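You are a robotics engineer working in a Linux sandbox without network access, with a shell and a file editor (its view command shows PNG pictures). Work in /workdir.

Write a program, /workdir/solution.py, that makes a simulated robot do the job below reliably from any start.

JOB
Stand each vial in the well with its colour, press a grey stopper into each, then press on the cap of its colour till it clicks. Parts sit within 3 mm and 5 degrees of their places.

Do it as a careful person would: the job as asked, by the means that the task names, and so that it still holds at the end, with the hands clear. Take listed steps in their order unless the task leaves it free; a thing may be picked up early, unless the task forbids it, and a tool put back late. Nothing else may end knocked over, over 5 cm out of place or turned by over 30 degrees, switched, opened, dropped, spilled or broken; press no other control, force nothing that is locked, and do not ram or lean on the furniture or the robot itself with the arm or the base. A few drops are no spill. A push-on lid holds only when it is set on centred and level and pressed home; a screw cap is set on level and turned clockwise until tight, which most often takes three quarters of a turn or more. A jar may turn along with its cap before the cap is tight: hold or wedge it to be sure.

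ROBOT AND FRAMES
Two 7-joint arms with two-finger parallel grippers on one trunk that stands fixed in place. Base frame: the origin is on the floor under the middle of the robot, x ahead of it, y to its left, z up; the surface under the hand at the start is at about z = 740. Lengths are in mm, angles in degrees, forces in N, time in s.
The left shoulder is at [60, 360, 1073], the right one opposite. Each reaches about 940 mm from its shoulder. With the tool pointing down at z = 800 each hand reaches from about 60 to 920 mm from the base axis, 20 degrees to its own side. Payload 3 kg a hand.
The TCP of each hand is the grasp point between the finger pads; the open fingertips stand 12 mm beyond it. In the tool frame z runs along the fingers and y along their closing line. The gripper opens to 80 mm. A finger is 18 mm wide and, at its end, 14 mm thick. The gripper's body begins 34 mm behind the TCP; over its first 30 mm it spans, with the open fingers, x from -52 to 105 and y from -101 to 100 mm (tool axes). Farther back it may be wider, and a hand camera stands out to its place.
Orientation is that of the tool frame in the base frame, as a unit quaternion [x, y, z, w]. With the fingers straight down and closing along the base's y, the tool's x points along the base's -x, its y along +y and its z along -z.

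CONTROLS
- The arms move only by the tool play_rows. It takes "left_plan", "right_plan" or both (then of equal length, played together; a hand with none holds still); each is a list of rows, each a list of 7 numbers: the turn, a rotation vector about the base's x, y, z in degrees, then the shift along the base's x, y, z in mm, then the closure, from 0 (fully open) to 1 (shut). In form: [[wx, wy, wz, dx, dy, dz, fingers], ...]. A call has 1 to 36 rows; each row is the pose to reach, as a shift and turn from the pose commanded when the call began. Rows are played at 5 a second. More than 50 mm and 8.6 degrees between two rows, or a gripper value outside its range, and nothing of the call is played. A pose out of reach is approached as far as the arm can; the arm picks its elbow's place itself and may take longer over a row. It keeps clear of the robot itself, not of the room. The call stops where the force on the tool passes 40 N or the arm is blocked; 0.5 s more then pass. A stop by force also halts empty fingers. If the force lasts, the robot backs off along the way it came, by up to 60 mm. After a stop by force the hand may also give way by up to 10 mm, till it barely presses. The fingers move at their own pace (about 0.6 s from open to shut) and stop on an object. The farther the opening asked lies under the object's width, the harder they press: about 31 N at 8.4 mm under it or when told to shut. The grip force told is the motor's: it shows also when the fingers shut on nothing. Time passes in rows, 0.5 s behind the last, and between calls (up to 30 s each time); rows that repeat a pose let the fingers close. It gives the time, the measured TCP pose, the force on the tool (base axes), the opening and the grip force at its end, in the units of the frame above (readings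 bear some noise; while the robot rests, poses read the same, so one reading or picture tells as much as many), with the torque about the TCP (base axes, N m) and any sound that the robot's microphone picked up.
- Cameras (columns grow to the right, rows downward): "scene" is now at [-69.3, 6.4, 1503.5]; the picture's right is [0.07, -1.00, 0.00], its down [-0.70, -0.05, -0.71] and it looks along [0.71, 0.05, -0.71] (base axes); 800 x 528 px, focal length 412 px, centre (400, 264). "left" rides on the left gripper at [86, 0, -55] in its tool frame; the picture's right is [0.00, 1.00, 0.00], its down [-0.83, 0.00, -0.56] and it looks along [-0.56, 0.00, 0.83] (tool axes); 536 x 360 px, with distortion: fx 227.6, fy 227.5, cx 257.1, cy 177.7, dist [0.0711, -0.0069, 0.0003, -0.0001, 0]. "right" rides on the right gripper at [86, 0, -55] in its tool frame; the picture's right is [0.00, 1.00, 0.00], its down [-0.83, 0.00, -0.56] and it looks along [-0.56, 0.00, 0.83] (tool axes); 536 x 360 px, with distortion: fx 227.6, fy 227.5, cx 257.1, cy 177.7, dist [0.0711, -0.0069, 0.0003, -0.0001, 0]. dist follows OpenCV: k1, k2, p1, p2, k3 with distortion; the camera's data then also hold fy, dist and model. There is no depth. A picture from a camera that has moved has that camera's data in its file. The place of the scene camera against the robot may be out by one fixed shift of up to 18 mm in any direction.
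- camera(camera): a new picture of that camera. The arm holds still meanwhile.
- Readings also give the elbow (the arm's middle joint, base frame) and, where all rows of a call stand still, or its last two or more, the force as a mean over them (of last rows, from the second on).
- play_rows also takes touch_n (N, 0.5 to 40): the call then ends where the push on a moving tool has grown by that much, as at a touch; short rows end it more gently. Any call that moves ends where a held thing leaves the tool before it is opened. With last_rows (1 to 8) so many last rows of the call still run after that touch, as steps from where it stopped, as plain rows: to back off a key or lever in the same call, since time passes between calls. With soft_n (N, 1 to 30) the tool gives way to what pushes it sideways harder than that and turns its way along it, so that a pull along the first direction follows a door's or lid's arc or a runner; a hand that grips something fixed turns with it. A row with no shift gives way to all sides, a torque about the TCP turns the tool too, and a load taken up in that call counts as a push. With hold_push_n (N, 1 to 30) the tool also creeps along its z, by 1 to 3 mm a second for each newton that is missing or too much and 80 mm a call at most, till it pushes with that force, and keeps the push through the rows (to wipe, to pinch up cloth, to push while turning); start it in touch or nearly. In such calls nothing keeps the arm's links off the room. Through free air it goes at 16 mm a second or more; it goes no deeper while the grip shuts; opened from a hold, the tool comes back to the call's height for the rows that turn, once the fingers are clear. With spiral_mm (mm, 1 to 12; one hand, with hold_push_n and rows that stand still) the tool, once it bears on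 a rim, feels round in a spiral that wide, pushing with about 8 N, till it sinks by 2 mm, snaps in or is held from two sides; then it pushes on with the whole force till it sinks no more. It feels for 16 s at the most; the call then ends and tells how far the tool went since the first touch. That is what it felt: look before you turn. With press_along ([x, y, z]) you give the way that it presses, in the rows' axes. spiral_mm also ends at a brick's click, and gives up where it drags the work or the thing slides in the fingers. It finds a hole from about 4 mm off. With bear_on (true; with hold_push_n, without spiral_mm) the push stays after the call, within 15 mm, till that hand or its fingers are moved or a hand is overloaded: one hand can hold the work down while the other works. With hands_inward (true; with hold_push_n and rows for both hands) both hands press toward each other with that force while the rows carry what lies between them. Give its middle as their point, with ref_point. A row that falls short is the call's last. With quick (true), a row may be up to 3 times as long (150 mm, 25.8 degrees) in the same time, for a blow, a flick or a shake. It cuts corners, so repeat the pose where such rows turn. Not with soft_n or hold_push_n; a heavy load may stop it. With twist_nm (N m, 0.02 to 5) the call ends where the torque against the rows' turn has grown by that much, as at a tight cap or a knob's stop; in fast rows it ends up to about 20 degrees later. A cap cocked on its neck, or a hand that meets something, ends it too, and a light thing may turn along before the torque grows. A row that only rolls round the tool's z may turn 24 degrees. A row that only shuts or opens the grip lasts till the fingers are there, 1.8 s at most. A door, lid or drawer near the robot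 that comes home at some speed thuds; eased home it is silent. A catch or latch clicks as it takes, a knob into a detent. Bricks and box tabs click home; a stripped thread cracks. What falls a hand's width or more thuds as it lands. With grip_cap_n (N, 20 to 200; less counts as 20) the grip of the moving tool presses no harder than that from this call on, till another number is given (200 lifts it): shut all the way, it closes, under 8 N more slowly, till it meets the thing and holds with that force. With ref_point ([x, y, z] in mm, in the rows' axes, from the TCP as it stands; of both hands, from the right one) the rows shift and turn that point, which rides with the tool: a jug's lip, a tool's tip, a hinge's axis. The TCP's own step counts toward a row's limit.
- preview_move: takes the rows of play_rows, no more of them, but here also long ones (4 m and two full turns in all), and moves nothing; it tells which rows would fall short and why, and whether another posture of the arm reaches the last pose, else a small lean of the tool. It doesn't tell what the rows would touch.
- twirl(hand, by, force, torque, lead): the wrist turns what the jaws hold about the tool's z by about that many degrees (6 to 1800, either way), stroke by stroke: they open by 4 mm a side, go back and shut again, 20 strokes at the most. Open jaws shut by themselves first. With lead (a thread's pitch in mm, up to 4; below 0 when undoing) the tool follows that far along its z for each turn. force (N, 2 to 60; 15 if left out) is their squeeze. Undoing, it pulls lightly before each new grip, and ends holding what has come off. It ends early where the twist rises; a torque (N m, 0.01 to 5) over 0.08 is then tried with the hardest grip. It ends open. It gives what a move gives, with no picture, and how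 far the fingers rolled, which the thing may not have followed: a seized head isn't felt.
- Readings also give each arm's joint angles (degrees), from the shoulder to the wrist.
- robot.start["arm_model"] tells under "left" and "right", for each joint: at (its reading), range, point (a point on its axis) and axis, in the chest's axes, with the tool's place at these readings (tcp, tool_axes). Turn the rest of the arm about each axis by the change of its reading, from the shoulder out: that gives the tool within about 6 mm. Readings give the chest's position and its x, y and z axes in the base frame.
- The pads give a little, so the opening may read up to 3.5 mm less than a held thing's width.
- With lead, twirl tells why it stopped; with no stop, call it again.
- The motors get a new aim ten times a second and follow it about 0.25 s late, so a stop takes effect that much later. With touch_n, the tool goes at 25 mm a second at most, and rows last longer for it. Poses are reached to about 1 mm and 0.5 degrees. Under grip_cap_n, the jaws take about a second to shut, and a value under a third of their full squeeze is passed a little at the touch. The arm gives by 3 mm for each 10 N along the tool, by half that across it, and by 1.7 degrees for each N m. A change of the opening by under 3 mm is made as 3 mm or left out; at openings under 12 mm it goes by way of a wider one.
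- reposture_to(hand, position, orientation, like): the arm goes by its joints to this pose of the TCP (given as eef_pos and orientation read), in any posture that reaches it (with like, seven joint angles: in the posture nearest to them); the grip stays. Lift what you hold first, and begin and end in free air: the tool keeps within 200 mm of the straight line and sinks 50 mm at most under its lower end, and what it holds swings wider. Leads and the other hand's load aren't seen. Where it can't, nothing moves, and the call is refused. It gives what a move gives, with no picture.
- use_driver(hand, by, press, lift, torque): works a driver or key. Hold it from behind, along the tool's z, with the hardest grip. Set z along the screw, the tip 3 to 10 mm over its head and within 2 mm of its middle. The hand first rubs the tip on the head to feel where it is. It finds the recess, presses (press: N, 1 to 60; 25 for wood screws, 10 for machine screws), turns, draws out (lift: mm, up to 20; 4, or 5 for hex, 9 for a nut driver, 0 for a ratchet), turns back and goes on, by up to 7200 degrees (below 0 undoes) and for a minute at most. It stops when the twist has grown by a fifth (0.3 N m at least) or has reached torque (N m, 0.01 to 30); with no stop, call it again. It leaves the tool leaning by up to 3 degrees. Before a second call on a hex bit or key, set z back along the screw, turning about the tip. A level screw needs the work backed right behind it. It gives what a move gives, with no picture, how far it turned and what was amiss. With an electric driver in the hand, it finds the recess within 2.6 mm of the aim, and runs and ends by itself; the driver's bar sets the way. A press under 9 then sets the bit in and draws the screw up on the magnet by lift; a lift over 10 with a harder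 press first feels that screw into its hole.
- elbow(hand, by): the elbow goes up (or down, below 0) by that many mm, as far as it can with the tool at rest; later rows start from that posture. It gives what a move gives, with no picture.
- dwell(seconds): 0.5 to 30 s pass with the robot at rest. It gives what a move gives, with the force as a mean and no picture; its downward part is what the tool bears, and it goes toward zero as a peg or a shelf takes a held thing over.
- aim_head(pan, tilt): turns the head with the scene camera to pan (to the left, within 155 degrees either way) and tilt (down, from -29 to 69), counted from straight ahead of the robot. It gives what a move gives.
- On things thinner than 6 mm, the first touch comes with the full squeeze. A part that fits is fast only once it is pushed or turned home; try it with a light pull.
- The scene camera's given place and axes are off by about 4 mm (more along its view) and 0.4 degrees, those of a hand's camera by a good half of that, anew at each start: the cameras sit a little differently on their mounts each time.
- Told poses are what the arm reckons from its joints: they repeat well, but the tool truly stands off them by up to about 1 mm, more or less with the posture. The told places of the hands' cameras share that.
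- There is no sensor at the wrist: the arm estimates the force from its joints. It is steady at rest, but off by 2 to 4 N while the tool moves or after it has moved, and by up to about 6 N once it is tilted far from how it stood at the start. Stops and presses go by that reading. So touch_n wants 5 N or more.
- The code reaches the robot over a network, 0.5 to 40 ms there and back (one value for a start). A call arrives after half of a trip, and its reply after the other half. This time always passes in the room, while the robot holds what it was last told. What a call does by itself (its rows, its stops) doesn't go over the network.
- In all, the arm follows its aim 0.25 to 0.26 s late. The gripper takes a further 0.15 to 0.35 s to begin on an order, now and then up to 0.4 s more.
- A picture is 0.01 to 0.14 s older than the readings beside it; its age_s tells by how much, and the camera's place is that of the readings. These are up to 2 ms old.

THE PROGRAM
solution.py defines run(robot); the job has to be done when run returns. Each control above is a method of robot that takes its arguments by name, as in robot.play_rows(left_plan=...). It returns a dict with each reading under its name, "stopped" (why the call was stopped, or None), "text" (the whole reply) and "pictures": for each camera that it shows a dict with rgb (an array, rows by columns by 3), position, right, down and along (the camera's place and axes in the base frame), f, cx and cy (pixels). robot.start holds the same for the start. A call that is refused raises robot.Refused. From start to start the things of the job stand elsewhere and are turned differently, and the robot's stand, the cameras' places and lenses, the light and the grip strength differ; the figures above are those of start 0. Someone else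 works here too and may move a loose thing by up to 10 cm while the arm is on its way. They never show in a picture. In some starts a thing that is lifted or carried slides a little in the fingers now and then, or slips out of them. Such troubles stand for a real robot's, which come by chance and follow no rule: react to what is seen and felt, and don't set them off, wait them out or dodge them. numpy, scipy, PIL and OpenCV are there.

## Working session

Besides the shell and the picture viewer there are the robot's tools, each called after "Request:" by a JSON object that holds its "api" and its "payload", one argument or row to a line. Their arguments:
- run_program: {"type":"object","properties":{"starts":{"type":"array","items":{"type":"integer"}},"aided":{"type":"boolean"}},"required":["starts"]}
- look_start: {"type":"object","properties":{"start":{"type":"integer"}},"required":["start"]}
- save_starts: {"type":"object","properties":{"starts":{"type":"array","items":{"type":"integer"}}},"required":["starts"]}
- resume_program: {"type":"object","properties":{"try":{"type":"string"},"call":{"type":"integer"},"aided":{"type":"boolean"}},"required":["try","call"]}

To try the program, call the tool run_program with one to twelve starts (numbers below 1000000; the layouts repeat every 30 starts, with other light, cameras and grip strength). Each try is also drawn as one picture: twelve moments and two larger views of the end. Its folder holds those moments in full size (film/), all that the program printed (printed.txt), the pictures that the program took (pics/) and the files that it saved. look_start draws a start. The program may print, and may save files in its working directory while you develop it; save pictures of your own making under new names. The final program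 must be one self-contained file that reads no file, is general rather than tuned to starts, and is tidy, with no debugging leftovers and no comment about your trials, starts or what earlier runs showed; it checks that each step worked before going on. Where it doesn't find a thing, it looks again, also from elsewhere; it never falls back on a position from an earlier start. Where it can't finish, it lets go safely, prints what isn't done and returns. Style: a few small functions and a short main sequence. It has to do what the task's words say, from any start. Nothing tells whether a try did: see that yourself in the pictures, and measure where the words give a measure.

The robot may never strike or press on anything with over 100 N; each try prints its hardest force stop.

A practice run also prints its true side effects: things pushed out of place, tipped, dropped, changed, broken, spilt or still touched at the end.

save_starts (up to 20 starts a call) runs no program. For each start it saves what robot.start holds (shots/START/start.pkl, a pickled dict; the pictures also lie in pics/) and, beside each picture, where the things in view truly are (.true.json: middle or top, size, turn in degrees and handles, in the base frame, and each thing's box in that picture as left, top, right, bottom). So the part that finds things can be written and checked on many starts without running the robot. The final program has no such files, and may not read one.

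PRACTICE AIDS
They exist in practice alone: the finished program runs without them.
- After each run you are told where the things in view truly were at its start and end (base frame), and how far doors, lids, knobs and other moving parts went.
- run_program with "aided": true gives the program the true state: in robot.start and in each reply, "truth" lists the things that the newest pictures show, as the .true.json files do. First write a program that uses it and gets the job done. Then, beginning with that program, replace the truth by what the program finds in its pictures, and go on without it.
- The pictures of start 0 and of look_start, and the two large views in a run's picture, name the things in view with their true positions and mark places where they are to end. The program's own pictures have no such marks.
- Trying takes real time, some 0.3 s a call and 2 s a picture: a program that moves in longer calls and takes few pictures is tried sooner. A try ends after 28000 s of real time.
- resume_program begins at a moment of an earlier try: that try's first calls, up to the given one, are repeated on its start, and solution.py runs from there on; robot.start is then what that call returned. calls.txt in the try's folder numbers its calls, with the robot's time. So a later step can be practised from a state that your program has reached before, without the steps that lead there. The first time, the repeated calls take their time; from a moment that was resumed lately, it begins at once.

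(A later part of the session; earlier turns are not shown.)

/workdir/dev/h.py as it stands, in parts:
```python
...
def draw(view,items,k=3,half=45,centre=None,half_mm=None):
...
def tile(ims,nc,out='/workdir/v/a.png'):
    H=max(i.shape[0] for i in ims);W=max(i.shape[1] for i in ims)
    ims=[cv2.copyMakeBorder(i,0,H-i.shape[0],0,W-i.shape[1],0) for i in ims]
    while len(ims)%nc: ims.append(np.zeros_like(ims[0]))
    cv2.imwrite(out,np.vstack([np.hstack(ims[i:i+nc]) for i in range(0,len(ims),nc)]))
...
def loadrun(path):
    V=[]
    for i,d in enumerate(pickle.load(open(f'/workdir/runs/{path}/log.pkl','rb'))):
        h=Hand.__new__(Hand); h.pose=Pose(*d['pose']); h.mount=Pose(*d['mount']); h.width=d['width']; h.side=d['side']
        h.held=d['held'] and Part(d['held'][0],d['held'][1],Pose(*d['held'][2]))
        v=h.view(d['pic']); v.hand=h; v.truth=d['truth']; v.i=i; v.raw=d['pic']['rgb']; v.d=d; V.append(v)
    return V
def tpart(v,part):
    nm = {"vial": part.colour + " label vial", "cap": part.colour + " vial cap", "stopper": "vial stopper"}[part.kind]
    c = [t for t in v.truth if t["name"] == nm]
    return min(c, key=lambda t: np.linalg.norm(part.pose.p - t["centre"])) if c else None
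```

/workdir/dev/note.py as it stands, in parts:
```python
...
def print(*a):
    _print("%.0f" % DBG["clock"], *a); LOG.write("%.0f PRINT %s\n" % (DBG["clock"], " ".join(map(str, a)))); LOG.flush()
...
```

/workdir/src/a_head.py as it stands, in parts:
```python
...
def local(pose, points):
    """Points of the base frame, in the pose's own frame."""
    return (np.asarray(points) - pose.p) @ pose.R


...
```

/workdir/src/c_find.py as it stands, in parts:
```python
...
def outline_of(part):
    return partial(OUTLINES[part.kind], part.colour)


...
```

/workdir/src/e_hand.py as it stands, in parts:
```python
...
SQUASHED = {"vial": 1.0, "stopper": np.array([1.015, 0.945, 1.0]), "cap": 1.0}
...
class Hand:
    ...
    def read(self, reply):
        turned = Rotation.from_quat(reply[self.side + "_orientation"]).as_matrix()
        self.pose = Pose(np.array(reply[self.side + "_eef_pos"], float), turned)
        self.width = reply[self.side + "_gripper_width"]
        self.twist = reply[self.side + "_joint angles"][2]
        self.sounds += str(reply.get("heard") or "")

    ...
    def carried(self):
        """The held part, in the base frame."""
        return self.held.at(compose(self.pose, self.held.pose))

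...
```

Request:
{"api": "run_program", "payload": {
  "starts": [35,37,45,56],
  "aided": true
}}

```text
start 35: the program ran to its end; ended at 487 s after 235 calls; force stops 0; side effects: none; picture: runs/012_start35/film.png
truly, at the start (base frame, mm): capping block middle [623.0, 142.0, 763.0], turned 95.0 degrees; red label vial middle [748.0, -8.0, 796.0], turned -17.0 degrees; green label vial middle [592.0, 419.0, 796.0], turned -114.0 degrees; blue label vial middle [702.0, 362.0, 796.0], turned 74.0 degrees; vial stopper middle [573.0, -67.0, 755.0], turned 109.0 degrees; vial stopper middle [637.0, -166.0, 755.0], turned 0.0 degrees; vial stopper middle [710.0, -280.0, 755.0], turned -174.0 degrees; red vial cap middle [615.0, -228.0, 756.0], turned -81.0 degrees; green vial cap middle [742.0, 86.0, 756.0], turned 45.0 degrees; blue vial cap middle [692.0, -159.0, 756.0], turned 15.0 degrees; vial kit board middle [614.0, 87.0, 744.0], turned -93.0 degrees
truly, at the end (base frame, mm): capping block middle [624.0, 142.0, 763.0], turned 95.0 degrees; red label vial middle [630.0, 65.0, 802.0], turned -16.0 degrees; green label vial middle [624.0, 142.0, 802.0], turned -115.0 degrees; blue label vial middle [617.0, 219.0, 802.0], turned 89.0 degrees; vial stopper middle [624.0, 142.0, 847.0], turned -172.0 degrees; red vial cap middle [630.0, 65.0, 849.0], turned -64.0 degrees; green vial cap middle [624.0, 142.0, 849.0], turned 30.0 degrees; blue vial cap middle [617.0, 219.0, 849.0], turned -46.0 degrees
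201 the grey stopper does not go in
297 the red cap slipped out of the fingers
487 not done: []

start 37: the program ran to its end; ended at 345 s after 166 calls; force stops 0; side effects: none; picture: runs/012_start37/film.png
truly, at the start (base frame, mm): capping block middle [690.0, 69.0, 763.0], turned -94.0 degrees; red label vial middle [817.0, 228.0, 796.0], turned 79.0 degrees; green label vial middle [673.0, 312.0, 796.0], turned 179.0 degrees; blue label vial middle [805.0, 418.0, 796.0], turned -7.0 degrees; vial stopper middle [721.0, -256.0, 755.0], turned 100.0 degrees; vial stopper middle [647.0, -268.0, 755.0], turned -54.0 degrees; vial stopper middle [776.0, -169.0, 755.0], turned 88.0 degrees; red vial cap middle [792.0, -300.0, 756.0], turned -31.0 degrees; green vial cap middle [795.0, 13.0, 756.0], turned 49.0 degrees; blue vial cap middle [718.0, -175.0, 756.0], turned -94.0 degrees; vial kit board middle [690.0, 69.0, 744.0], turned -94.0 degrees
truly, at the end (base frame, mm): capping block middle [691.0, 70.0, 763.0], turned -94.0 degrees; red label vial middle [696.0, 148.0, 802.0], turned 79.0 degrees; green label vial middle [691.0, 70.0, 802.0], turned 178.0 degrees; blue label vial middle [686.0, -8.0, 802.0], turned 0.0 degrees; vial stopper middle [691.0, 70.0, 847.0], turned 117.0 degrees; red vial cap middle [696.0, 148.0, 850.0], turned -136.0 degrees; green vial cap middle [691.0, 70.0, 849.0], turned 170.0 degrees; blue vial cap middle [686.0, -8.0, 850.0], turned -94.0 degrees
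345 not done: []

start 45: the program ran to its end; ended at 320 s after 178 calls; force stops 0; side effects: none; picture: runs/012_start45/film.png
truly, at the start (base frame, mm): capping block middle [637.0, -23.0, 763.0], turned 124.0 degrees; red label vial middle [657.0, 223.0, 796.0], turned -68.0 degrees; green label vial middle [596.0, 393.0, 796.0], turned -59.0 degrees; blue label vial middle [732.0, 323.0, 796.0], turned -30.0 degrees; vial stopper middle [634.0, -237.0, 755.0], turned 96.0 degrees; vial stopper middle [645.0, -323.0, 755.0], turned 44.0 degrees; vial stopper middle [584.0, -319.0, 755.0], turned -4.0 degrees; red vial cap middle [724.0, -262.0, 756.0], turned -66.0 degrees; green vial cap middle [764.0, 160.0, 756.0], turned 88.0 degrees; blue vial cap middle [686.0, -204.0, 756.0], turned -89.0 degrees; vial kit board middle [639.0, 37.0, 744.0], turned -89.0 degrees
truly, at the end (base frame, mm): capping block middle [637.0, -23.0, 763.0], turned 124.0 degrees; red label vial middle [680.0, -87.0, 802.0], turned -66.0 degrees; green label vial middle [637.0, -24.0, 802.0], turned -60.0 degrees; blue label vial middle [592.0, 41.0, 802.0], turned -30.0 degrees; vial stopper middle [637.0, -24.0, 847.0], turned 112.0 degrees; vial stopper middle [680.0, -87.0, 847.0], turned 29.0 degrees; vial stopper middle [654.0, 215.0, 755.0], turned 161.0 degrees; red vial cap middle [724.0, -262.0, 756.0], turned -66.0 degrees; green vial cap middle [764.0, 160.0, 756.0], turned 88.0 degrees; blue vial cap middle [686.0, -204.0, 756.0], turned -89.0 degrees; vial kit board middle [639.0, 37.0, 744.0], turned -89.0 degrees; vial leaflet middle [931.0, 71.0, 873.0], turned -91.0 degrees
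145 the grey stopper does not go in
227 the fingers did not close on the grey stopper
303 the grey stopper does not go in
Traceback (most recent call last):
  File "solution.py", line 1194, in run
    cell.fit_next(kind)
    ~~~~~~~~~~~~~^^^^^^
  File "solution.py", line 1134, in fit_next
    seat = self.insert(hand, plan.hold, kind, colour)
  File "solution.py", line 1104, in insert
    raise Trouble(f"the {hand.held} does not go in")
<run_path>.Trouble: the grey stopper does not go in

During handling of the above exception, another exception occurred:

Traceback (most recent call last):
  File "solution.py", line 1257, in run
    try: _run(robot)
         ~~~~^^^^^^^
  File "solution.py", line 1198, in run
    cell.recover()
    ~~~~~~~~~~~~^^
  File "solution.py", line 1179, in recover
    self.survey()
    ~~~~~~~~~~~^^
  File "solution.py", line 961, in survey
    hand.travel(old, lookout(side, *LOOKOUTS[0]))
    ~~~~~~~~~~~^^^^^^^^^^^^^^^^^^^^^^^^^^^^^^^^^^
  File "solution.py", line 845, in travel
    self.follow(way)
    ~~~~~~~~~~~^^^^^
  File "solution.py", line 834, in follow
    if not self.play(poses[:count]):
           ~~~~~~~~~^^^^^^^^^^^^^^^
  File "solution.py", line 822, in play
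    reply = self.robot.play_rows(**{self.side + "_plan": self.rows(poses)}, **options)
Refused: row 1 steps farther than a row can; nothing moved
320 CRASH

start 56: the program ran to its end; ended at 653 s after 337 calls; force stops 0; side effects: none; picture: runs/012_start56/film.png
truly, at the start (base frame, mm): capping block middle [693.0, -124.0, 763.0], turned -50.0 degrees; red label vial middle [762.0, 61.0, 796.0], turned -126.0 degrees; green label vial middle [647.0, 143.0, 796.0], turned 57.0 degrees; blue label vial middle [744.0, 238.0, 796.0], turned 23.0 degrees; vial stopper middle [708.0, -452.0, 755.0], turned -170.0 degrees; vial stopper middle [703.0, -384.0, 755.0], turned 179.0 degrees; vial stopper middle [794.0, -357.0, 755.0], turned 165.0 degrees; red vial cap middle [776.0, -447.0, 756.0], turned -55.0 degrees; green vial cap middle [750.0, -285.0, 756.0], turned 2.0 degrees; blue vial cap middle [647.0, -283.0, 756.0], turned -5.0 degrees; vial kit board middle [679.0, -109.0, 744.0], turned -91.0 degrees
truly, at the end (base frame, mm): capping block middle [694.0, -123.0, 763.0], turned -50.0 degrees; red label vial middle [644.0, -63.0, 802.0], turned -116.0 degrees; green label vial middle [694.0, -124.0, 802.0], turned 63.0 degrees; blue label vial middle [744.0, -183.0, 802.0], turned 95.0 degrees; vial stopper middle [694.0, -124.0, 847.0], turned 170.0 degrees; red vial cap middle [644.0, -63.0, 849.0], turned -55.0 degrees; green vial cap middle [694.0, -124.0, 849.0], turned -44.0 degrees; blue vial cap middle [744.0, -183.0, 849.0], turned -6.0 degrees
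27 the red vial slipped out of the fingers
208 the grey stopper does not go in
255 the fingers did not close on the grey stopper
346 the grey stopper does not go in
405 the grey stopper does not go in
653 not done: []
```

```bash
cd /workdir; for s in 35 37; do echo == $s; grep -E "inject|insert|spiral_mm|PRINT|SLID|elbow" runs/012_start$s/notes.txt | sed -E "s/ F\[.*spiral_mm.*\}/ SP/" | cut -c1-330; done
```

```text
== 35
31 inject (array([-4. , -0.3,  0. ]),)
37 insert blue vial left 0.5 lateral [0.4 0.7]
52 held green vial steady [0.4 0.3 0.4] a0.0 0.73 slid [ 0.9  0.3 -0.5] a-0.5 0.80 SLID err [-0.1 -1.2  0.2] t0
52 inject (array([ 2.9, -0.9,  0. ]),)
58 insert green vial left 1.1 lateral [-0.6 -0.1]
81 inject (array([1.2, 1.6, 0. ]),)
87 insert red vial left 0.3 lateral [ 0.  -0.6]
115 inject (array([ 1.9, -0.6,  0. ]),)
119 insert grey stopper left 3.6 lateral [0.2 0.2]
152 inject (array([-1.1,  2.8,  0. ]),)
156 insert grey stopper left 1.6 lateral [ 1.  -0.8]
191 inject (array([-3.5,  1.9,  0. ]),)
193 inject (array([ 1.9, -3.5,  0. ]),)
195 elbow (19.4, array([0.5, 0.2, 0.2]))
195 inject (array([-3.4,  2.2,  0. ]),)
198 inject (array([-3.8, -1.2,  0. ]),)
201 inject (array([3.9, 0.7, 0. ]),)
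201 PRINT the grey stopper does not go in
247 inject (array([ 0.1, -4. ,  0. ]),)
250 inject (array([-3.9, -0.9,  0. ]),)
253 inject (array([-1.9,  3.5,  0. ]),)
256 inject (array([ 1. , -3.9,  0. ]),)
257 inject (array([-1.3,  3.8,  0. ]),)
262 insert grey stopper left 7.6 lateral [ 0.6 -0.4]
268 play l n2 [616.  219.  862.1] l1 y-75 w29.4 off[-0.4 -3.2 -6.2] SP  stopped in row 2 (left hand): it sank and bears again, or is held from two sides; the commanded pose is now the measured one["left joints allow a turn about the tool's z of: [180.0, -220.0]", 'the left tool went since the first touch: [-0.5, -3.1, -5.7]', 's
268 insert grey stopper left 1.4 lateral [ 0.3 -3.7]
297 PRINT the red cap slipped out of the fingers
331 inject (array([-1.9,  0.6,  0. ]),)
336 insert red cap left -1.1 lateral [0.8 0.7]
364 inject (array([2.7, 3. , 0. ]),)
369 insert blue cap left 9.8 lateral [0.8 0.5]
386 play r n2 [617.1 228.5 871.8] l9 y60 w37.5 off[-2.5  5.3  1.9] SP  ["right joints allow a turn about the tool's z of: [140.0, -210.0]", 'the right tool went since the first touch: [-2.5, 5.3, 1.9]']
386 insert blue cap left 11.7 lateral [-1.7  5.7]
388 inject (array([-3.3,  2.3,  0. ]),)
392 insert blue cap left 9.8 lateral [0.6 0.6]
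410 play r n2 [618.6 225.5 870.8] l10 y60 w37.5 off[4.5 2.9 0.9] SP  ["right joints allow a turn about the tool's z of: [140.0, -210.0]", 'the right tool went since the first touch: [3.9, 2.9, 0.8]']
410 insert blue cap left 10.7 lateral [5.  3.5]
412 inject (array([1.2, 3.8, 0. ]),)
416 insert blue cap left 9.7 lateral [0.3 0.6]
434 play r n2 [615.3 221.3 858.2] l11 y59 w37.5 off[ -2.3  -2.5 -11.6] SP snap stopped in row 2 (right hand): it sank and bears again, or is held from two sides; the commanded pose is now the measured one["right joints allow a turn about the tool's z of: [140.0, -210.0]", 'the right tool went since the first touch: [-2.6, -2.8, 
434 insert blue cap left -1.9 lateral [-1.9 -1.9]
466 inject (array([-0.2,  3. ,  0. ]),)
470 insert green cap left 9.3 lateral [ 1.5 -0.3]
473 play l n2 [624.8 142.4 857.5] l1 y30 w38.7 off[ -0.9  -1.5 -10.8] SP snap stopped in row 2 (left hand): it sank and bears again, or is held from two sides; the commanded pose is now the measured one["left joints allow a turn about the tool's z of: [300.0, -100.0]", 'the left tool went since the first touch: [-0.5, -0.9, -0.9
473 insert green cap left -1.5 lateral [ 0.6 -1.7]
487 PRINT not done: []
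== 37
34 inject (array([-4. , -0.3,  0. ]),)
40 insert blue vial left 0.6 lateral [0.9 0.2]
54 inject (array([ 2.9, -0.9,  0. ]),)
58 insert green vial left 18.9 lateral [-0.7  0.3]
61 play l n2 [691.8  68.6 847.1] l0 y-15 w30.7 off[ -1.1  -0.3 -18.7] SP  stopped in row 2 (left hand): it sank and bears again, or is held from two sides; the commanded pose is now the measured one["left joints allow a turn about the tool's z of: [250.0, -130.0]", 'the left tool went since the first touch: [-1.1, -0.2, -18.7]',
61 insert green vial left 0.2 lateral [-1.4  0.3]
74 inject (array([1.2, 1.6, 0. ]),)
80 insert red vial left 0.1 lateral [-0.8 -1. ]
106 inject (array([ 3.8, -1.3,  0. ]),)
108 inject (array([-1.5,  3.7,  0. ]),)
112 insert grey stopper left 7.2 lateral [ 0.7 -0.2]
129 play r n2 [685.3  -8.6 861.9] l1 y-31 w29.4 off[-0.3 -3.3 -4.9] SP  ["right joints allow a turn about the tool's z of: [80.0, -290.0]", 'the right tool went since the first touch: [-0.1, -3.6, -4.9]']
129 insert grey stopper left 2.3 lateral [ 0.4 -3.6]
156 inject (array([-2.7,  1.4,  0. ]),)
160 insert grey stopper left 7.0 lateral [0.7 0.5]
164 play r n2 [691.1  70.5 862. ] l1 y-15 w29.2 off[ 2.1 -1.3 -5.7] SP  stopped in row 2 (right hand): it sank and bears again, or is held from two sides; the commanded pose is now the measured one["right joints allow a turn about the tool's z of: [80.0, -280.0]", 'the right tool went since the first touch: [1.8, -1.4, -5.2]', '
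164 insert grey stopper left 1.3 lateral [ 2.9 -0.9]
195 elbow (20.9, array([ 0.2, -1.3, -0.5]))
195 inject (array([ 0.9, -1.8,  0. ]),)
201 insert grey stopper left 0.9 lateral [0.1 1.5]
228 inject (array([-3.4,  2.2,  0. ]),)
232 insert blue cap left 9.9 lateral [1.2 0.6]
245 play r n2 [686.1  -7.2 857.5] l0 y150 w38.5 off[  3.6  -2.4 -10.4] SP  stopped in row 2 (right hand): it sank and bears again, or is held from two sides; the commanded pose is now the measured one["right joints allow a turn about the tool's z of: [260.0, -110.0]", 'the right tool went since the first touch: [3.1, -2.1, -10.4
245 insert blue cap left -0.5 lateral [ 4.7 -1.7]
272 inject (array([-1.9, -0.6,  0. ]),)
273 inject (array([2. , 0.3, 0. ]),)
278 insert red cap left 4.1 lateral [0.1 0.5]
313 inject (array([ 0.1, -3. ,  0. ]),)
315 inject (array([-2.9, -0.7,  0. ]),)
317 inject (array([-1.4,  2.6,  0. ]),)
321 inject (array([ 0.7, -2.9,  0. ]),)
323 inject (array([-1. ,  2.8,  0. ]),)
328 insert green cap left -1.2 lateral [ 0.  -0.7]
343 elbow (-16.9, array([ 0.2, -0.5,  0.7]))
345 PRINT not done: []
```

```bash
cd /workdir; for s in 45 56; do echo == $s; grep -E "inject|insert|spiral_mm|PRINT|SLID|elbow" runs/012_start$s/notes.txt | sed -E "s/ F\[.*spiral_mm.*\} +(snap)?.*/ SP \1/; s/inject \(array//" | cut -c1-170 | awk '/ \(\[/{printf "%s ", $0; next}1'; done; tail -12 runs/012_start45/notes.txt | cut -c1-200
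```

```text
== 45
32 ([-4. , -0.3,  0. ]),) 37 insert blue vial left 19.4 lateral [ 1.5 -0.2]
40 play l n2 [592.5  40.8 847.1] l1 y-15 w30.8 off[  2.    0.  -19.6] SP 
40 insert blue vial left -0.1 lateral [2.4 0.4]
58 ([ 2.9, -0.9,  0. ]),) 62 insert green vial left 18.5 lateral [-0.5  0.5]
64 play l n2 [639.4 -24.3 846.5] l1 y-15 w30.8 off[  0.5  -0.3 -18. ] SP 
64 insert green vial left 0.5 lateral [-0.7  0.4]
81 ([1.2, 1.6, 0. ]),) 87 insert red vial left 0.3 lateral [-0.1 -0.3]
112 held grey stopper steady [0.  0.1 0. ] a0.0 0.27 slid [ 6.6  0.2 -6.9] a-3.1 0.53 SLID err [-6.2 -0.1  7.2] t0
112 ([ 1.9, -0.6,  0. ]),) 117 insert grey stopper left 15.1 lateral [0.1 0.1]
134 play r n2 [689.5 -93.  868.2] l3 y0 w29.4 off[-0.2 -4.9  0.5] SP 
134 insert grey stopper left 15.6 lateral [-0.1 -4.8]
137 held grey stopper steady [ 0.3 -0.3  0.4] a0.0 0.23 slid [-7.4  0.1  2.3] a-42.6 0.57 SLID err [1.4 0.8 4.3] t1
137 ([-0.8,  1.9,  0. ]),) 141 held grey stopper steady [0.  0.1 0. ] a0.0 0.47 slid [ 2.  -0.7  6.4] a3.5 0.67 SLID err [-0.4  2.3 -0.2] t42
141 ([-1.8,  0.9,  0. ]),) 143 held grey stopper steady [-0.5 -1.  -0.7] a0.0 0.26 slid [ 4.6  0.  11. ] a27.0 0.68 SLID err [-6.9 11.2 -5.2] t38
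143 ([ 0.9, -1.8,  0. ]),) 145 held grey stopper steady [0.3 0.9 0.4] a0.0 0.10 slid [ -7.1   0.4 -11.2] a5.7 0.46 SLID err [ 1.3 -1.2 -1.5] t11
145 ([-1.7,  1.1,  0. ]),) 145 PRINT the grey stopper does not go in
192 held grey stopper steady [ 0.2 -0.2  0.3] a0.0 0.39 slid [ 0.2 -0.1  0.2] a1.6 0.48 SLID err [-0.5 -0.2 -0. ] t0
192 ([-2.9, -0.9,  0. ]),) 194 ([3. , 0.5, 0. ]),) 195 ([ 0.1, -3. ,  0. ]),) 199 insert grey stopper left 1.6 lateral [0.3 0.6]
227 PRINT the fingers did not close on the grey stopper
262 ([-1.9, -0.5,  0. ]),) 267 insert grey stopper left 2.0 lateral [0.6 0.2]
293 ([-1.9,  3.5,  0. ]),) 297 ([ 1. , -3.9,  0. ]),) 299 ([-1.3,  3.8,  0. ]),) 301 ([-3.8,  1.2,  0. ]),) 303 elbow (21.9, array([-0.4, -0.2,  0.2]))
303 ([2.7, 3. , 0. ]),) 303 PRINT the grey stopper does not go in
309 held grey stopper steady [-0.  0. -0.] a0.0 0.56 slid [ 1.3  0.  -1.1] a2.6 0.71 SLID err [ 1.  -0.6  0.8] t15
320 PRINT CRASH
== 56
27 PRINT the red vial slipped out of the fingers
60 ([-2. , -0.1,  0. ]),) 66 insert red vial left 0.3 lateral [1.1 0.3]
75 elbow (-25.1, array([-0.6, -0.7, -0.4]))
90 ([ 2.9, -0.9,  0. ]),) 96 insert green vial left 0.3 lateral [-0.4  0.7]
119 elbow (-24.7, array([ 0.3, -0.1,  0.6]))
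119 ([2.5, 3.1, 0. ]),) 125 insert blue vial left -0.0 lateral [-1.2 -2.4]
136 elbow (-0.3, array([ 0.3, -0.7, -0.4]))
155 ([ 2.8, -1. ,  0. ]),) 159 insert grey stopper left 8.2 lateral [0.5 0. ]
172 play r n2 [ 693.3 -125.5  862.6] l0 y-0 w29.2 off[-4.  -1.8 -5.4] SP 
172 insert grey stopper left 2.8 lateral [-3.5 -1.7]
198 ([-1.5,  3.7,  0. ]),) 202 held grey stopper steady [0.2 0.9 0.2] a0.0 0.06 slid [0.5 0.  4.1] a0.6 0.62 SLID err [0.7 0.5 1.3] t0
202 ([-3.5,  1.9,  0. ]),) 204 elbow (18.8, array([ 0.6,  0.5, -0.1]))
204 ([ 1.9, -3.5,  0. ]),) 206 ([-3.4,  2.2,  0. ]),) 208 ([-3.8, -1.2,  0. ]),) 208 PRINT the grey stopper does not go in
227 elbow (31.1, array([0.4, 0.4, 0.3]))
255 PRINT the fingers did not close on the grey stopper
262 elbow (35.4, array([ 0.4, -0.2,  0.1]))
291 ([3.9, 0.7, 0. ]),) 295 insert grey stopper left 7.9 lateral [ 1.2 -0.1]
312 play r n2 [ 750.1 -178.1  864.7] l1 y15 w29.2 off[ 1.2  3.8 -2.8] SP 
312 insert grey stopper left 5.1 lateral [2.4 3.6]
314 held grey stopper steady [0.2 0.9 0.2] a0.0 0.33 slid [ 4.   0.3 -3.1] a-1.4 0.49 SLID err [-3.1 -1.5  3.7] t5
314 ([ 0.1, -4. ,  0. ]),) 317 elbow (24.8, array([-0.1,  0.7,  0.3]))
317 ([-3.9, -0.9,  0. ]),) 321 ([-1.9,  3.5,  0. ]),) 324 ([ 1. , -3.9,  0. ]),) 328 insert grey stopper left 10.7 lateral [0.9 1.4]
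345 play r n2 [ 751.8 -194.7  867.9] l1 y-45 w29.2 off[ 2.3 -5.3  0.7] SP 
345 insert grey stopper left 11.4 lateral [ 3.3 -3.9]
346 PRINT the grey stopper does not go in
360 elbow (31.5, array([-0.6,  0. ,  0.1]))
394 ([-1.3,  3.8,  0. ]),) 397 ([-3.8,  1.2,  0. ]),) 399 ([2.7, 3. , 0. ]),) 402 ([-3.3,  2.3,  0. ]),) 405 ([1.2, 3.8, 0. ]),) 405 PRINT the grey stopper does not go in
420 elbow (35.5, array([-0.3, -0.4,  0.3]))
452 ([-0.3,  4. ,  0. ]),) 455 elbow (13.2, array([ 0.3, -0.1,  0.1]))
455 ([ 0., -4.,  0.]),) 461 insert grey stopper left 7.0 lateral [0.9 0.1]
478 play r n2 [ 747.3 -178.5  863.5] l0 y90 w28.6 off[ 1.9  6.7 -3.3] SP 
478 insert grey stopper left 3.7 lateral [2.7 6.8]
504 ([-0.4,  2. ,  0. ]),) 509 insert grey stopper left 1.6 lateral [ 0.7 -0.6]
536 ([-2. ,  0.2,  0. ]),) 542 insert red cap left -1.0 lateral [1.1 0.8]
566 ([ 3. , -0.4,  0. ]),) 568 ([ 2.9, -0.7,  0. ]),) 570 ([-0.5, -3. ,  0. ]),) 574 ([-2.9, -0.8,  0. ]),) 577 ([-0.5,  3. ,  0. ]),) 582 insert green cap left 10.4 lateral [0.3 0.2]
595 play r n2 [ 694.3 -125.   857.8] l1 y-0 w37.6 off[  0.6  -4.1 -10.9] SP 
595 insert green cap left -0.5 lateral [ 0.8 -3.7]
618 ([2.1, 3.4, 0. ]),) 620 ([ 3.9, -0.8,  0. ]),) 622 ([-4. , -0.4,  0. ]),) 627 insert blue cap left 10.7 lateral [0.9 0.2]
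639 play r n2 [ 745.5 -181.5  856.2] l1 y-0 w38.5 off[  3.7   1.1 -12.3] SP snap
639 insert blue cap left -1.7 lateral [4.4 1.3]
653 PRINT not done: []
309 play r n12 [648.7 216.5 820.9] l25 y180 w28.0 off[0.3 0.8 0.4] F[-0.6 -0.7 -0.6] j[  38   64   14   60  -44   45 -108]   
309 look #44
309 held grey stopper steady [-0.  0. -0.] a0.0 0.56 slid [ 1.3  0.  -1.1] a2.6 0.71 SLID err [ 1.  -0.6  0.8] t15
310 play r n1 [648.  214.6 809.5] l22 y180 w28.0 off[-0.2 -1.1  0.3] F[-0.6  1.1  0.4] j[  37   66   16   58  -42   46 -111]   
312 play r n8 [648.6 216.4 773.6] l22 y180 w28.0 off[ 0.4  0.7 -0.6] F[-1.9  2.   1.2] j[  38   71   15   54  -42   46 -111] {'touch_n': 9}  
314 play r n7 [648.3 215.2 769.9] l22 y-180 w28.0 off[ 0.1 -0.5  8.7] F[-1.   0.7 -0.5] j[  38   72   15   54  -42   46 -111] {'touch_n': 6}  stopped in row 6 (right hand): the force on the tool chang
315 play r n2 [648.2 215.2 769.8] l22 y-180 w42.8 off[-0.1  0.  -0.1] F[-0.7  0.6 -1. ] j[  38   72   15   54  -42   46 -111]   
317 play r n5 [647.8 215.5 887.2] l22 y-180 w42.8 off[-0.4  0.3 -0.8] F[-1.2 -0.3 -0.4] j[  36   58   18   61  -40   52 -114]   
317 play r n1 [647.8 215.8 888.8] l22 y-180 w42.8 off[0.  0.3 0.8] F[-0.9 -0.2 -1.3] j[  36   58   18   61  -40   52 -114]   
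319 play l n8 [ 457.1  301.7 1039.8] l4 y-0 w80.1 off[-12.9  41.7  79.8] F[-0.3  0.4 -0.6] j[ 12 -26  -4 151  -3  51  10]   
320 play r n22 [648.5 215.2 888.7] l22 y-180 w79.8 off[142.9 380.  -71.3] F[-1.7  0.2  0.1] j[  36   58   18   61  -40   52 -114]   
320 PRINT CRASH
```

```bash
cd /workdir; awk '$1>=185 && $1<=202' runs/012_start35/notes.txt | cut -c1-170; echo; awk '$1>=22 && $1<=28' runs/012_start56/notes.txt | cut -c1-200;  awk '$1>=290 && $1<=298' runs/012_start35/notes.txt | cut -c1-200
```

```text
186 play l n2 [ 637.1 -165.8  766.4] l0 y15 w28.2 off[-0.1  0.   0. ] F[-1.1 -0.2  0.8] j[ 32  70  20  54 -22  59  65]   
188 play l n7 [ 636.8 -166.3  888.8] l0 y15 w28.2 off[-0.3 -0.5  0.8] F[-0.5  0.6 -0.8] j[ 31  59  21  57 -19  68  64]   
191 play l n15 [617.8 220.  913.6] l0 y15 w28.2 off[ 0.2  0.1 -0.8] F[ 0.2  0.7 -0.6] j[ -8  18  23 122 -10  42  36]   
191 look #18
191 held grey stopper steady [-0.2  0.2 -0.2] a0.0 0.55 slid [ 0.8  0.2 -0.9] a1.3 0.55  err [ 1.2 -0.7 -0.1] t1
191 block [624.2 141.1 777. ] moved [-0.1 -1.1  0. ]
191 vial off [0.7 0.  0. ] 0.53 err [ 1.5 -0.1  0. ] t0
191 inject (array([-3.5,  1.9,  0. ]),)
193 play l n7 [614.4 220.4 914.2] l0 y-30 w28.2 off[-0.1 -0.3  0. ] F[-1.9  0.  -0.4] j[-14  18  29 122 -13  42  -6]   
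193 look #19
193 held grey stopper steady [ 0.1 -0.1  0.1] a0.0 0.51 slid [ 0.  -0.1  0.1] a-0.3 0.50  err [ 0.7 -1.7 -0.6] t2
193 block [624.4 140.8 777. ] moved [ 0.2 -0.3  0. ]
193 vial off [ 0.7 -0.3  0. ] 0.52 err [ 1.6 -0.7  0. ] t0
193 inject (array([ 1.9, -3.5,  0. ]),)
195 play l n5 [620.8 216.1 914.7] l0 y-60 w28.2 off[0.5 1.1 0.4] F[-0.4  1.3 -0.8] j[-20  21  35 120 -17  44 -34]   
195 elbow (19.4, array([0.5, 0.2, 0.2]))
195 look #20
195 held grey stopper steady [-0.   0.1 -0. ] a0.0 0.53 slid [ 0.8  0.  -0.7] a0.2 0.53  err [ 1.1 -2.  -0.3] t1
195 block [624.  140.9 777. ] moved [-0.4  0.1  0. ]
195 vial off [ 0.5 -0.5  0. ] 0.62 err [ 1.1 -0.8  0. ] t0
195 inject (array([-3.4,  2.2,  0. ]),)
198 play l n5 [614.4 220.9 914.4] l0 y-30 w28.2 off[0.  0.5 0.1] F[-0.5  0.7 -0.1] j[ -1  16  15 123  -6  41 -11]   
198 look #21
198 held grey stopper steady [-0.  0. -0.] a0.0 0.48 slid [ 0.7  0.1 -0.6] a0.5 0.47  err [ 0.9 -1.1 -0.4] t2
198 block [624.6 140.9 777. ] moved [0.6 0.  0. ]
198 vial off [ 0.5 -0.3  0. ] 0.51 err [ 1.5 -0.6  0. ] t0
198 inject (array([-3.8, -1.2,  0. ]),)
201 play l n9 [614.2 216.6 914.1] l0 y30 w28.2 off[-0.3 -0.2 -0.2] F[-0.5  0.1 -0.9] j[  7  16   7 122  -2  42  46]   
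201 look #22
201 held grey stopper steady [0. 0. 0.] a0.0 0.53 slid [ 0.5 -0.  -0.3] a0.1 0.52  err [ 1.4 -0.2 -0.7] t1
201 block [624.  141.3 777. ] moved [-0.6  0.4  0. ]
201 vial off [0.3 0.3 0. ] 0.55 err [0.9 0.4 0. ] t0
201 inject (array([3.9, 0.7, 0. ]),)
201 PRINT the grey stopper does not go in
202 play l n2 [614.1 216.9 947.9] l0 y30 w28.2 off[-0.1  0.3 -0.1] F[-0.1 -0.3 -0.6] j[  7  13   7 121  -2  46  45]   

24 play l n11 [761.7  60.7 839.9] l0 y-15 w45.0 off[-0.  -0.1 -0.3] F[-0.2 -1.8  0.1] j[24 56 -2 67  2 58  7] {'touch_n': 9}  
25 play l n2 [762.1  61.4 839.7] l0 y-15 w31.0 off[ 0.4  0.7 -0.2] F[-0.1 -1.6  0.3] j[24 55 -2 67  2 58  7]   
27 play l n3 [761.5  61.5 892.4] l0 y-15 w0.0 off[-0.6  0.1  0.7] F[ 0.4 -2.5 -0.2] j[24 51 -2 67  2 62  7]   stopped in row 3 (left hand): the held thing left the tool; the commanded pose is now the 
27 PRINT the red vial slipped out of the fingers
28 play l n1 [761.5  61.5 892.3] l0 y-15 w0.0 off[ 0.   0.  -0.1] F[ 0.5 -2.4 -0.2] j[24 51 -2 67  2 62  7]   
28 play r n1 [ 399.8 -499.3 1040.1] l0 y0 w80.0 off[0.6 0.8 0.1] F[-1.1  2.8  0.8] j[-14 -30  -8 153  -5  57 -19]   
292 play r n25 [ 616.3 -228.1  765.8] l10 y-0 w53.1 off[-0.1  0.1 -0.3] F[-1.1 -0.4 -0.3] j[ 19  37  -6 113   9  40   7] {'touch_n': 9}  
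294 play r n2 [ 616.2 -228.1  765.8] l10 y0 w38.1 off[-0.1  0.   0. ] F[-1.1 -0.4 -0.2] j[ 19  37  -6 113   9  40   7]   
296 play r n7 [ 615.8 -227.9  888.1] l10 y0 w38.1 off[-0.4  0.2  0.1] F[-1.9 -0.3 -1.9] j[ 20  23  -7 114   6  53   9]   
297 play r n12 [ 620.4 -145.3  914.7] l10 y-0 w0.0 off[ -10.3 -208.2   -0.1] F[-1.   0.4 -0.9] j[ 24  24  -4 107   6  58  16]  thud stopped in row 4 (right hand): the held thing left the tool; the com
297 PRINT the red cap slipped out of the fingers
298 play l n1 [ 399.9  499.3 1040.1] l0 y-0 w0.0 off[-0.1 -0.2  0. ] F[-0.7  1.1  0.1] j[-21 -30  -1 153  -1  57 -22]   
298 play r n1 [ 620.4 -145.6  914.9] l10 y-0 w0.0 off[ 0.  -0.3  0.2] F[-0.7  0.4 -1.5] j[ 24  24  -4 107   6  58  16]   
```

```bash
cd /workdir; awk '$1>=146 && $1<=228' runs/012_start45/notes.txt | grep -v " play "| cut -c1-170; awk '$1>=221 && $1<=228' runs/012_start45/notes.txt | cut -c1-170; echo;  awk '$1>=208 && $1<=256' runs/012_start56/notes.txt | grep -v " play "| cut -c1-170;  awk '$1>=251 && $1<=256' runs/012_start56/notes.txt | cut -c1-170; grep -B1 -A1 "^112 held" runs/012_start45/notes.txt | cut -c1-100; grep -B1 -E "^(202|314) held" runs/012_start56/notes.txt | cut -c1-100
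```

```text
150 look #18
150 held grey stopper steady [-0.1  0.1 -0.1] a0.0 0.52 slid [ 1.5  0.  -1.8] a5.0 0.59  err [ 1.4 -0.7 -1.5] t6
162 look #19
162 look #20
162 look #21
162 look #22
162 look #23
162 look #24
162 found red cap [ 724.7 -263.5  756.5] t0>0 err [ 0.7 -1.5  0.5] t0 0.92
162 found green cap [765.2 158.9 756.5] t0>0 err [ 1.2 -1.1  0.5] t0 0.86
162 found blue cap [ 687.5 -205.6  756.5] t0>0 err [ 1.5 -1.6  0.5] t0 0.92
162 found grey stopper [ 585.1 -320.1  755.5] t0>0 err [ 1.1 -1.1  0.5] t0 0.94
162 found grey stopper [ 556.6 -185.3  755.5] t0>0 err [ 0.6 -0.3  0.5] t0 0.93
162 found grey stopper [ 646.1 -323.8  755.5] t0>0 err [ 1.1 -0.8  0.5] t0 0.92
180 look #25
180 close grey stopper [ 555.2 -185.   755.5] t0>0 err [-0.8  0.   0.5] t0 moved [-1.4  0.3  0. ] 0.91 views 1
180 plan grey stopper left w31 pitch -0 cost 2.1 grasp [ 555.2 -185.   766.7] l0 y-15 goal [637.9 -24.1 848.5] t0
192 look #26
192 held grey stopper steady [ 0.2 -0.2  0.3] a0.0 0.39 slid [ 0.2 -0.1  0.2] a1.6 0.48 SLID err [-0.5 -0.2 -0. ] t0
192 block [636.6 -23.3 777. ] moved [-1.4  0.8  0. ]
192 vial off [-0.2  0.9  0. ] 0.48 err [ 0.3 -0.4  0. ] t0
192 inject (array([-2.9, -0.9,  0. ]),)
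194 look #27
194 held grey stopper steady [-0.   0.1 -0.1] a0.0 0.45 slid [-1.3  0.1  0.8] a-0.6 0.46  err [-0.5  0.1  0.4] t2
194 block [636.4 -23.3 777. ] moved [-0.1  0.   0. ]
194 vial off [-0.1  0.6  0. ] 0.56 err [ 0.3 -0.6  0. ] t0
194 inject (array([3. , 0.5, 0. ]),)
195 look #28
195 held grey stopper steady [0.  0.1 0. ] a0.0 0.46 slid [-1.1  0.   0.8] a-0.5 0.48  err [ 0.1 -0.5  0.2] t2
195 block [636.9 -23.4 777. ] moved [ 0.4 -0.1  0. ]
195 vial off [-0.3  0.9  0. ] 0.57 err [ 0.5 -0.5  0. ] t0
195 inject (array([ 0.1, -3. ,  0. ]),)
199 insert grey stopper left 1.6 lateral [0.3 0.6]
218 look #29
218 close grey stopper [ 645.7 -323.2  755.5] t0>0 err [ 0.7 -0.2  0.5] t0 moved [-0.3  0.6  0. ] 0.91 views 1
218 plan grey stopper right w31 pitch -0 cost 2.9 grasp [ 645.7 -323.2  766.7] l0 y0 goal [680.8 -87.9 848.5] t0
227 PRINT the fingers did not close on the grey stopper
224 play r n25 [ 645.5 -322.   767.5] l0 y0 w44.0 off[-0.2  1.2  0.8] F[-0.8  1.3  0.6] j[  4  36   0 118   0  26   3] {'touch_n': 9}  
226 play r n2 [ 645.5 -322.   767.5] l0 y0 w0.0 off[0. 0. 0.] F[-0.7  1.2  0.3] j[  4  36   0 118   0  26   3]   
227 play r n2 [ 645.5 -322.   767.5] l0 y0 w43.7 off[0. 0. 0.] F[-0.9  1.2  0.5] j[  4  36   0 118   0  26   3]   
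227 PRINT the fingers did not close on the grey stopper
228 play l n1 [ 399.8  499.7 1040.9] l0 y0 w0.0 off[-0.3 -0.3  0.9] F[-0.3  1.  -0.6] j[  2 -33 -24 153 -15  59 -10]   

208 look #26
208 held grey stopper steady [-0. -0. -0.] a0.0 0.53 slid [ 0.9  0.1 -0.7] a1.3 0.56  err [ 0.2 -0.3  0.6] t1
208 block [ 694.1 -124.1  777. ] moved [ 0.3 -0.4  0. ]
208 vial off [-0.   0.3  0. ] 0.64 err [ 0.4 -0.3  0. ] t0
208 inject (array([-3.8, -1.2,  0. ]),)
208 PRINT the grey stopper does not go in
213 look #27
213 held grey stopper steady [0.1 0.1 0.1] a0.0 0.59 slid [-1.   0.1  1. ] a-1.5 0.62  err [0.8 0.6 0.2] t16
227 elbow (31.1, array([0.4, 0.4, 0.3]))
227 look #28
227 look #29
227 look #30
227 look #31
227 look #32
227 look #33
227 found red cap [ 776.3 -448.1  756.5] t0>0 err [ 0.3 -1.1  0.5] t0 0.88
227 found green cap [ 750.3 -285.3  756.5] t0>0 err [ 0.3 -0.3  0.5] t0 0.88
227 found blue cap [ 647.1 -283.1  756.5] t0>0 err [ 0.1 -0.1  0.5] t0 0.92
227 found grey stopper [ 591.3 -366.   755.5] t0>0 err [ 0.3 -0.   0.5] t0 0.92
227 found grey stopper [ 703.1 -383.8  755.5] t0>0 err [0.1 0.2 0.5] t0 0.91
245 look #34
245 close grey stopper [ 703.8 -384.5  755.5] t0>0 err [ 0.8 -0.5  0.5] t0 moved [ 0.7 -0.7  0. ] 0.91 views 1
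245 plan grey stopper right w31 pitch -0 cost 2.4 grasp [ 703.8 -384.5  766.7] l0 y15 goal [ 744.2 -182.9  848.5] t0
255 PRINT the fingers did not close on the grey stopper
252 play r n25 [ 703.6 -384.5  766.7] l0 y15 w43.6 off[-0.2 -0.   0. ] F[-0.1  1.1  0.4] j[-20  45  18 103 -23  36  -2] {'touch_n': 9}  
253 play r n2 [ 703.7 -384.5  766.7] l0 y15 w0.0 off[0.1 0.  0. ] F[-0.1  1.2  0.5] j[-20  45  18 103 -23  36  -2]   
255 play r n2 [ 703.7 -384.4  766.8] l0 y15 w43.6 off[0.  0.1 0.1] F[-0.1  1.1  0.5] j[-20  45  18 103 -23  36  -2]   
255 PRINT the fingers did not close on the grey stopper
255 play l n1 [ 400.7  500.5 1039.9] l0 y0 w80.0 off[-0.1  0.  -0.1] F[ 0.4 -0.2  1.6] j[-24 -30   2 153   1  57 -23]   
112 look #13
112 held grey stopper steady [0.  0.1 0. ] a0.0 0.27 slid [ 6.6  0.2 -6.9] a-3.1 0.53 SLID err [-6.2
112 block [637.4 -23.  777. ] moved [1.2 0.3 0. ]
202 look #23
202 held grey stopper steady [0.2 0.9 0.2] a0.0 0.06 slid [0.5 0.  4.1] a0.6 0.62 SLID err [0.7 0.5 
--
314 look #43
314 held grey stopper steady [0.2 0.9 0.2] a0.0 0.33 slid [ 4.   0.3 -3.1] a-1.4 0.49 SLID err [-3.1
```

```bash
cd /workdir; awk '$1>=228 && $1<=245' runs/012_start45/notes.txt | grep "found grey"| cut -c1-170;  awk '$1>=256 && $1<=275' runs/012_start56/notes.txt | grep "found grey"| cut -c1-170
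cat > t31.py <<'E'
exec(open('dev/h.py').read())
ims=[]
for r,I in (('012_start45',(13,14,26)),('012_start56',(22,23,43))):
    V=loadrun(r)
    for i in I:
        v=V[i]; p=v.hand.carried(); t=tpart(v,p); print(i,local(v.hand.pose,p.pose.p),local(v.hand.pose,t['centre']),t['tilt'],v.hand.width,v.hand.mount.p)
        ims.append(draw(v,[(lambda e:outline_of(p)(e)*SQUASHED['stopper'],p.pose)],k=4.5,half=46))
tile(ims,3)
E
python t31.py
```

```text
234 found grey stopper [ 629.6 -254.6  755.5] t0>0 err [ 0.6 -0.6  0.5] t0 0.94
234 found grey stopper [ 585.3 -320.   755.5] t0>0 err [ 1.3 -1.   0.5] t0 0.93
262 found grey stopper [ 591.4 -366.1  755.5] t0>0 err [ 0.4 -0.1  0.5] t0 0.93
262 found grey stopper [ 765.6 -367.7  755.5] t0>0 err [0.6 0.3 0.5] t0 0.91
13 [-0.21  0.   11.4 ] [ 0.17  0.38 11.7 ] 0 28.3 [ 82.4   -0.25 -50.65]
14 [6.37 0.25 4.48] [ 0.13 -0.5  11.23] 1 29.4 [ 82.4   -0.25 -50.65]
26 [-0.43 -0.   11.5 ] [-0.65  0.18 11.7 ] 0 28.0 [ 84.38   2.05 -51.34]
22 [ 0.44 -0.   11.6 ] [ 1.5   0.14 11.4 ] 0 27.9 [ 80.91   0.35 -52.51]
23 [ 0.28 -0.05 11.4 ] [ 1.23  0.66 16.8 ] 0 27.6 [ 80.91   0.35 -52.51]
43 [-0.32 -0.19 11.13] [ 0.31  0.74 11.7 ] 5 29.2 [ 80.91   0.35 -52.51]
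```

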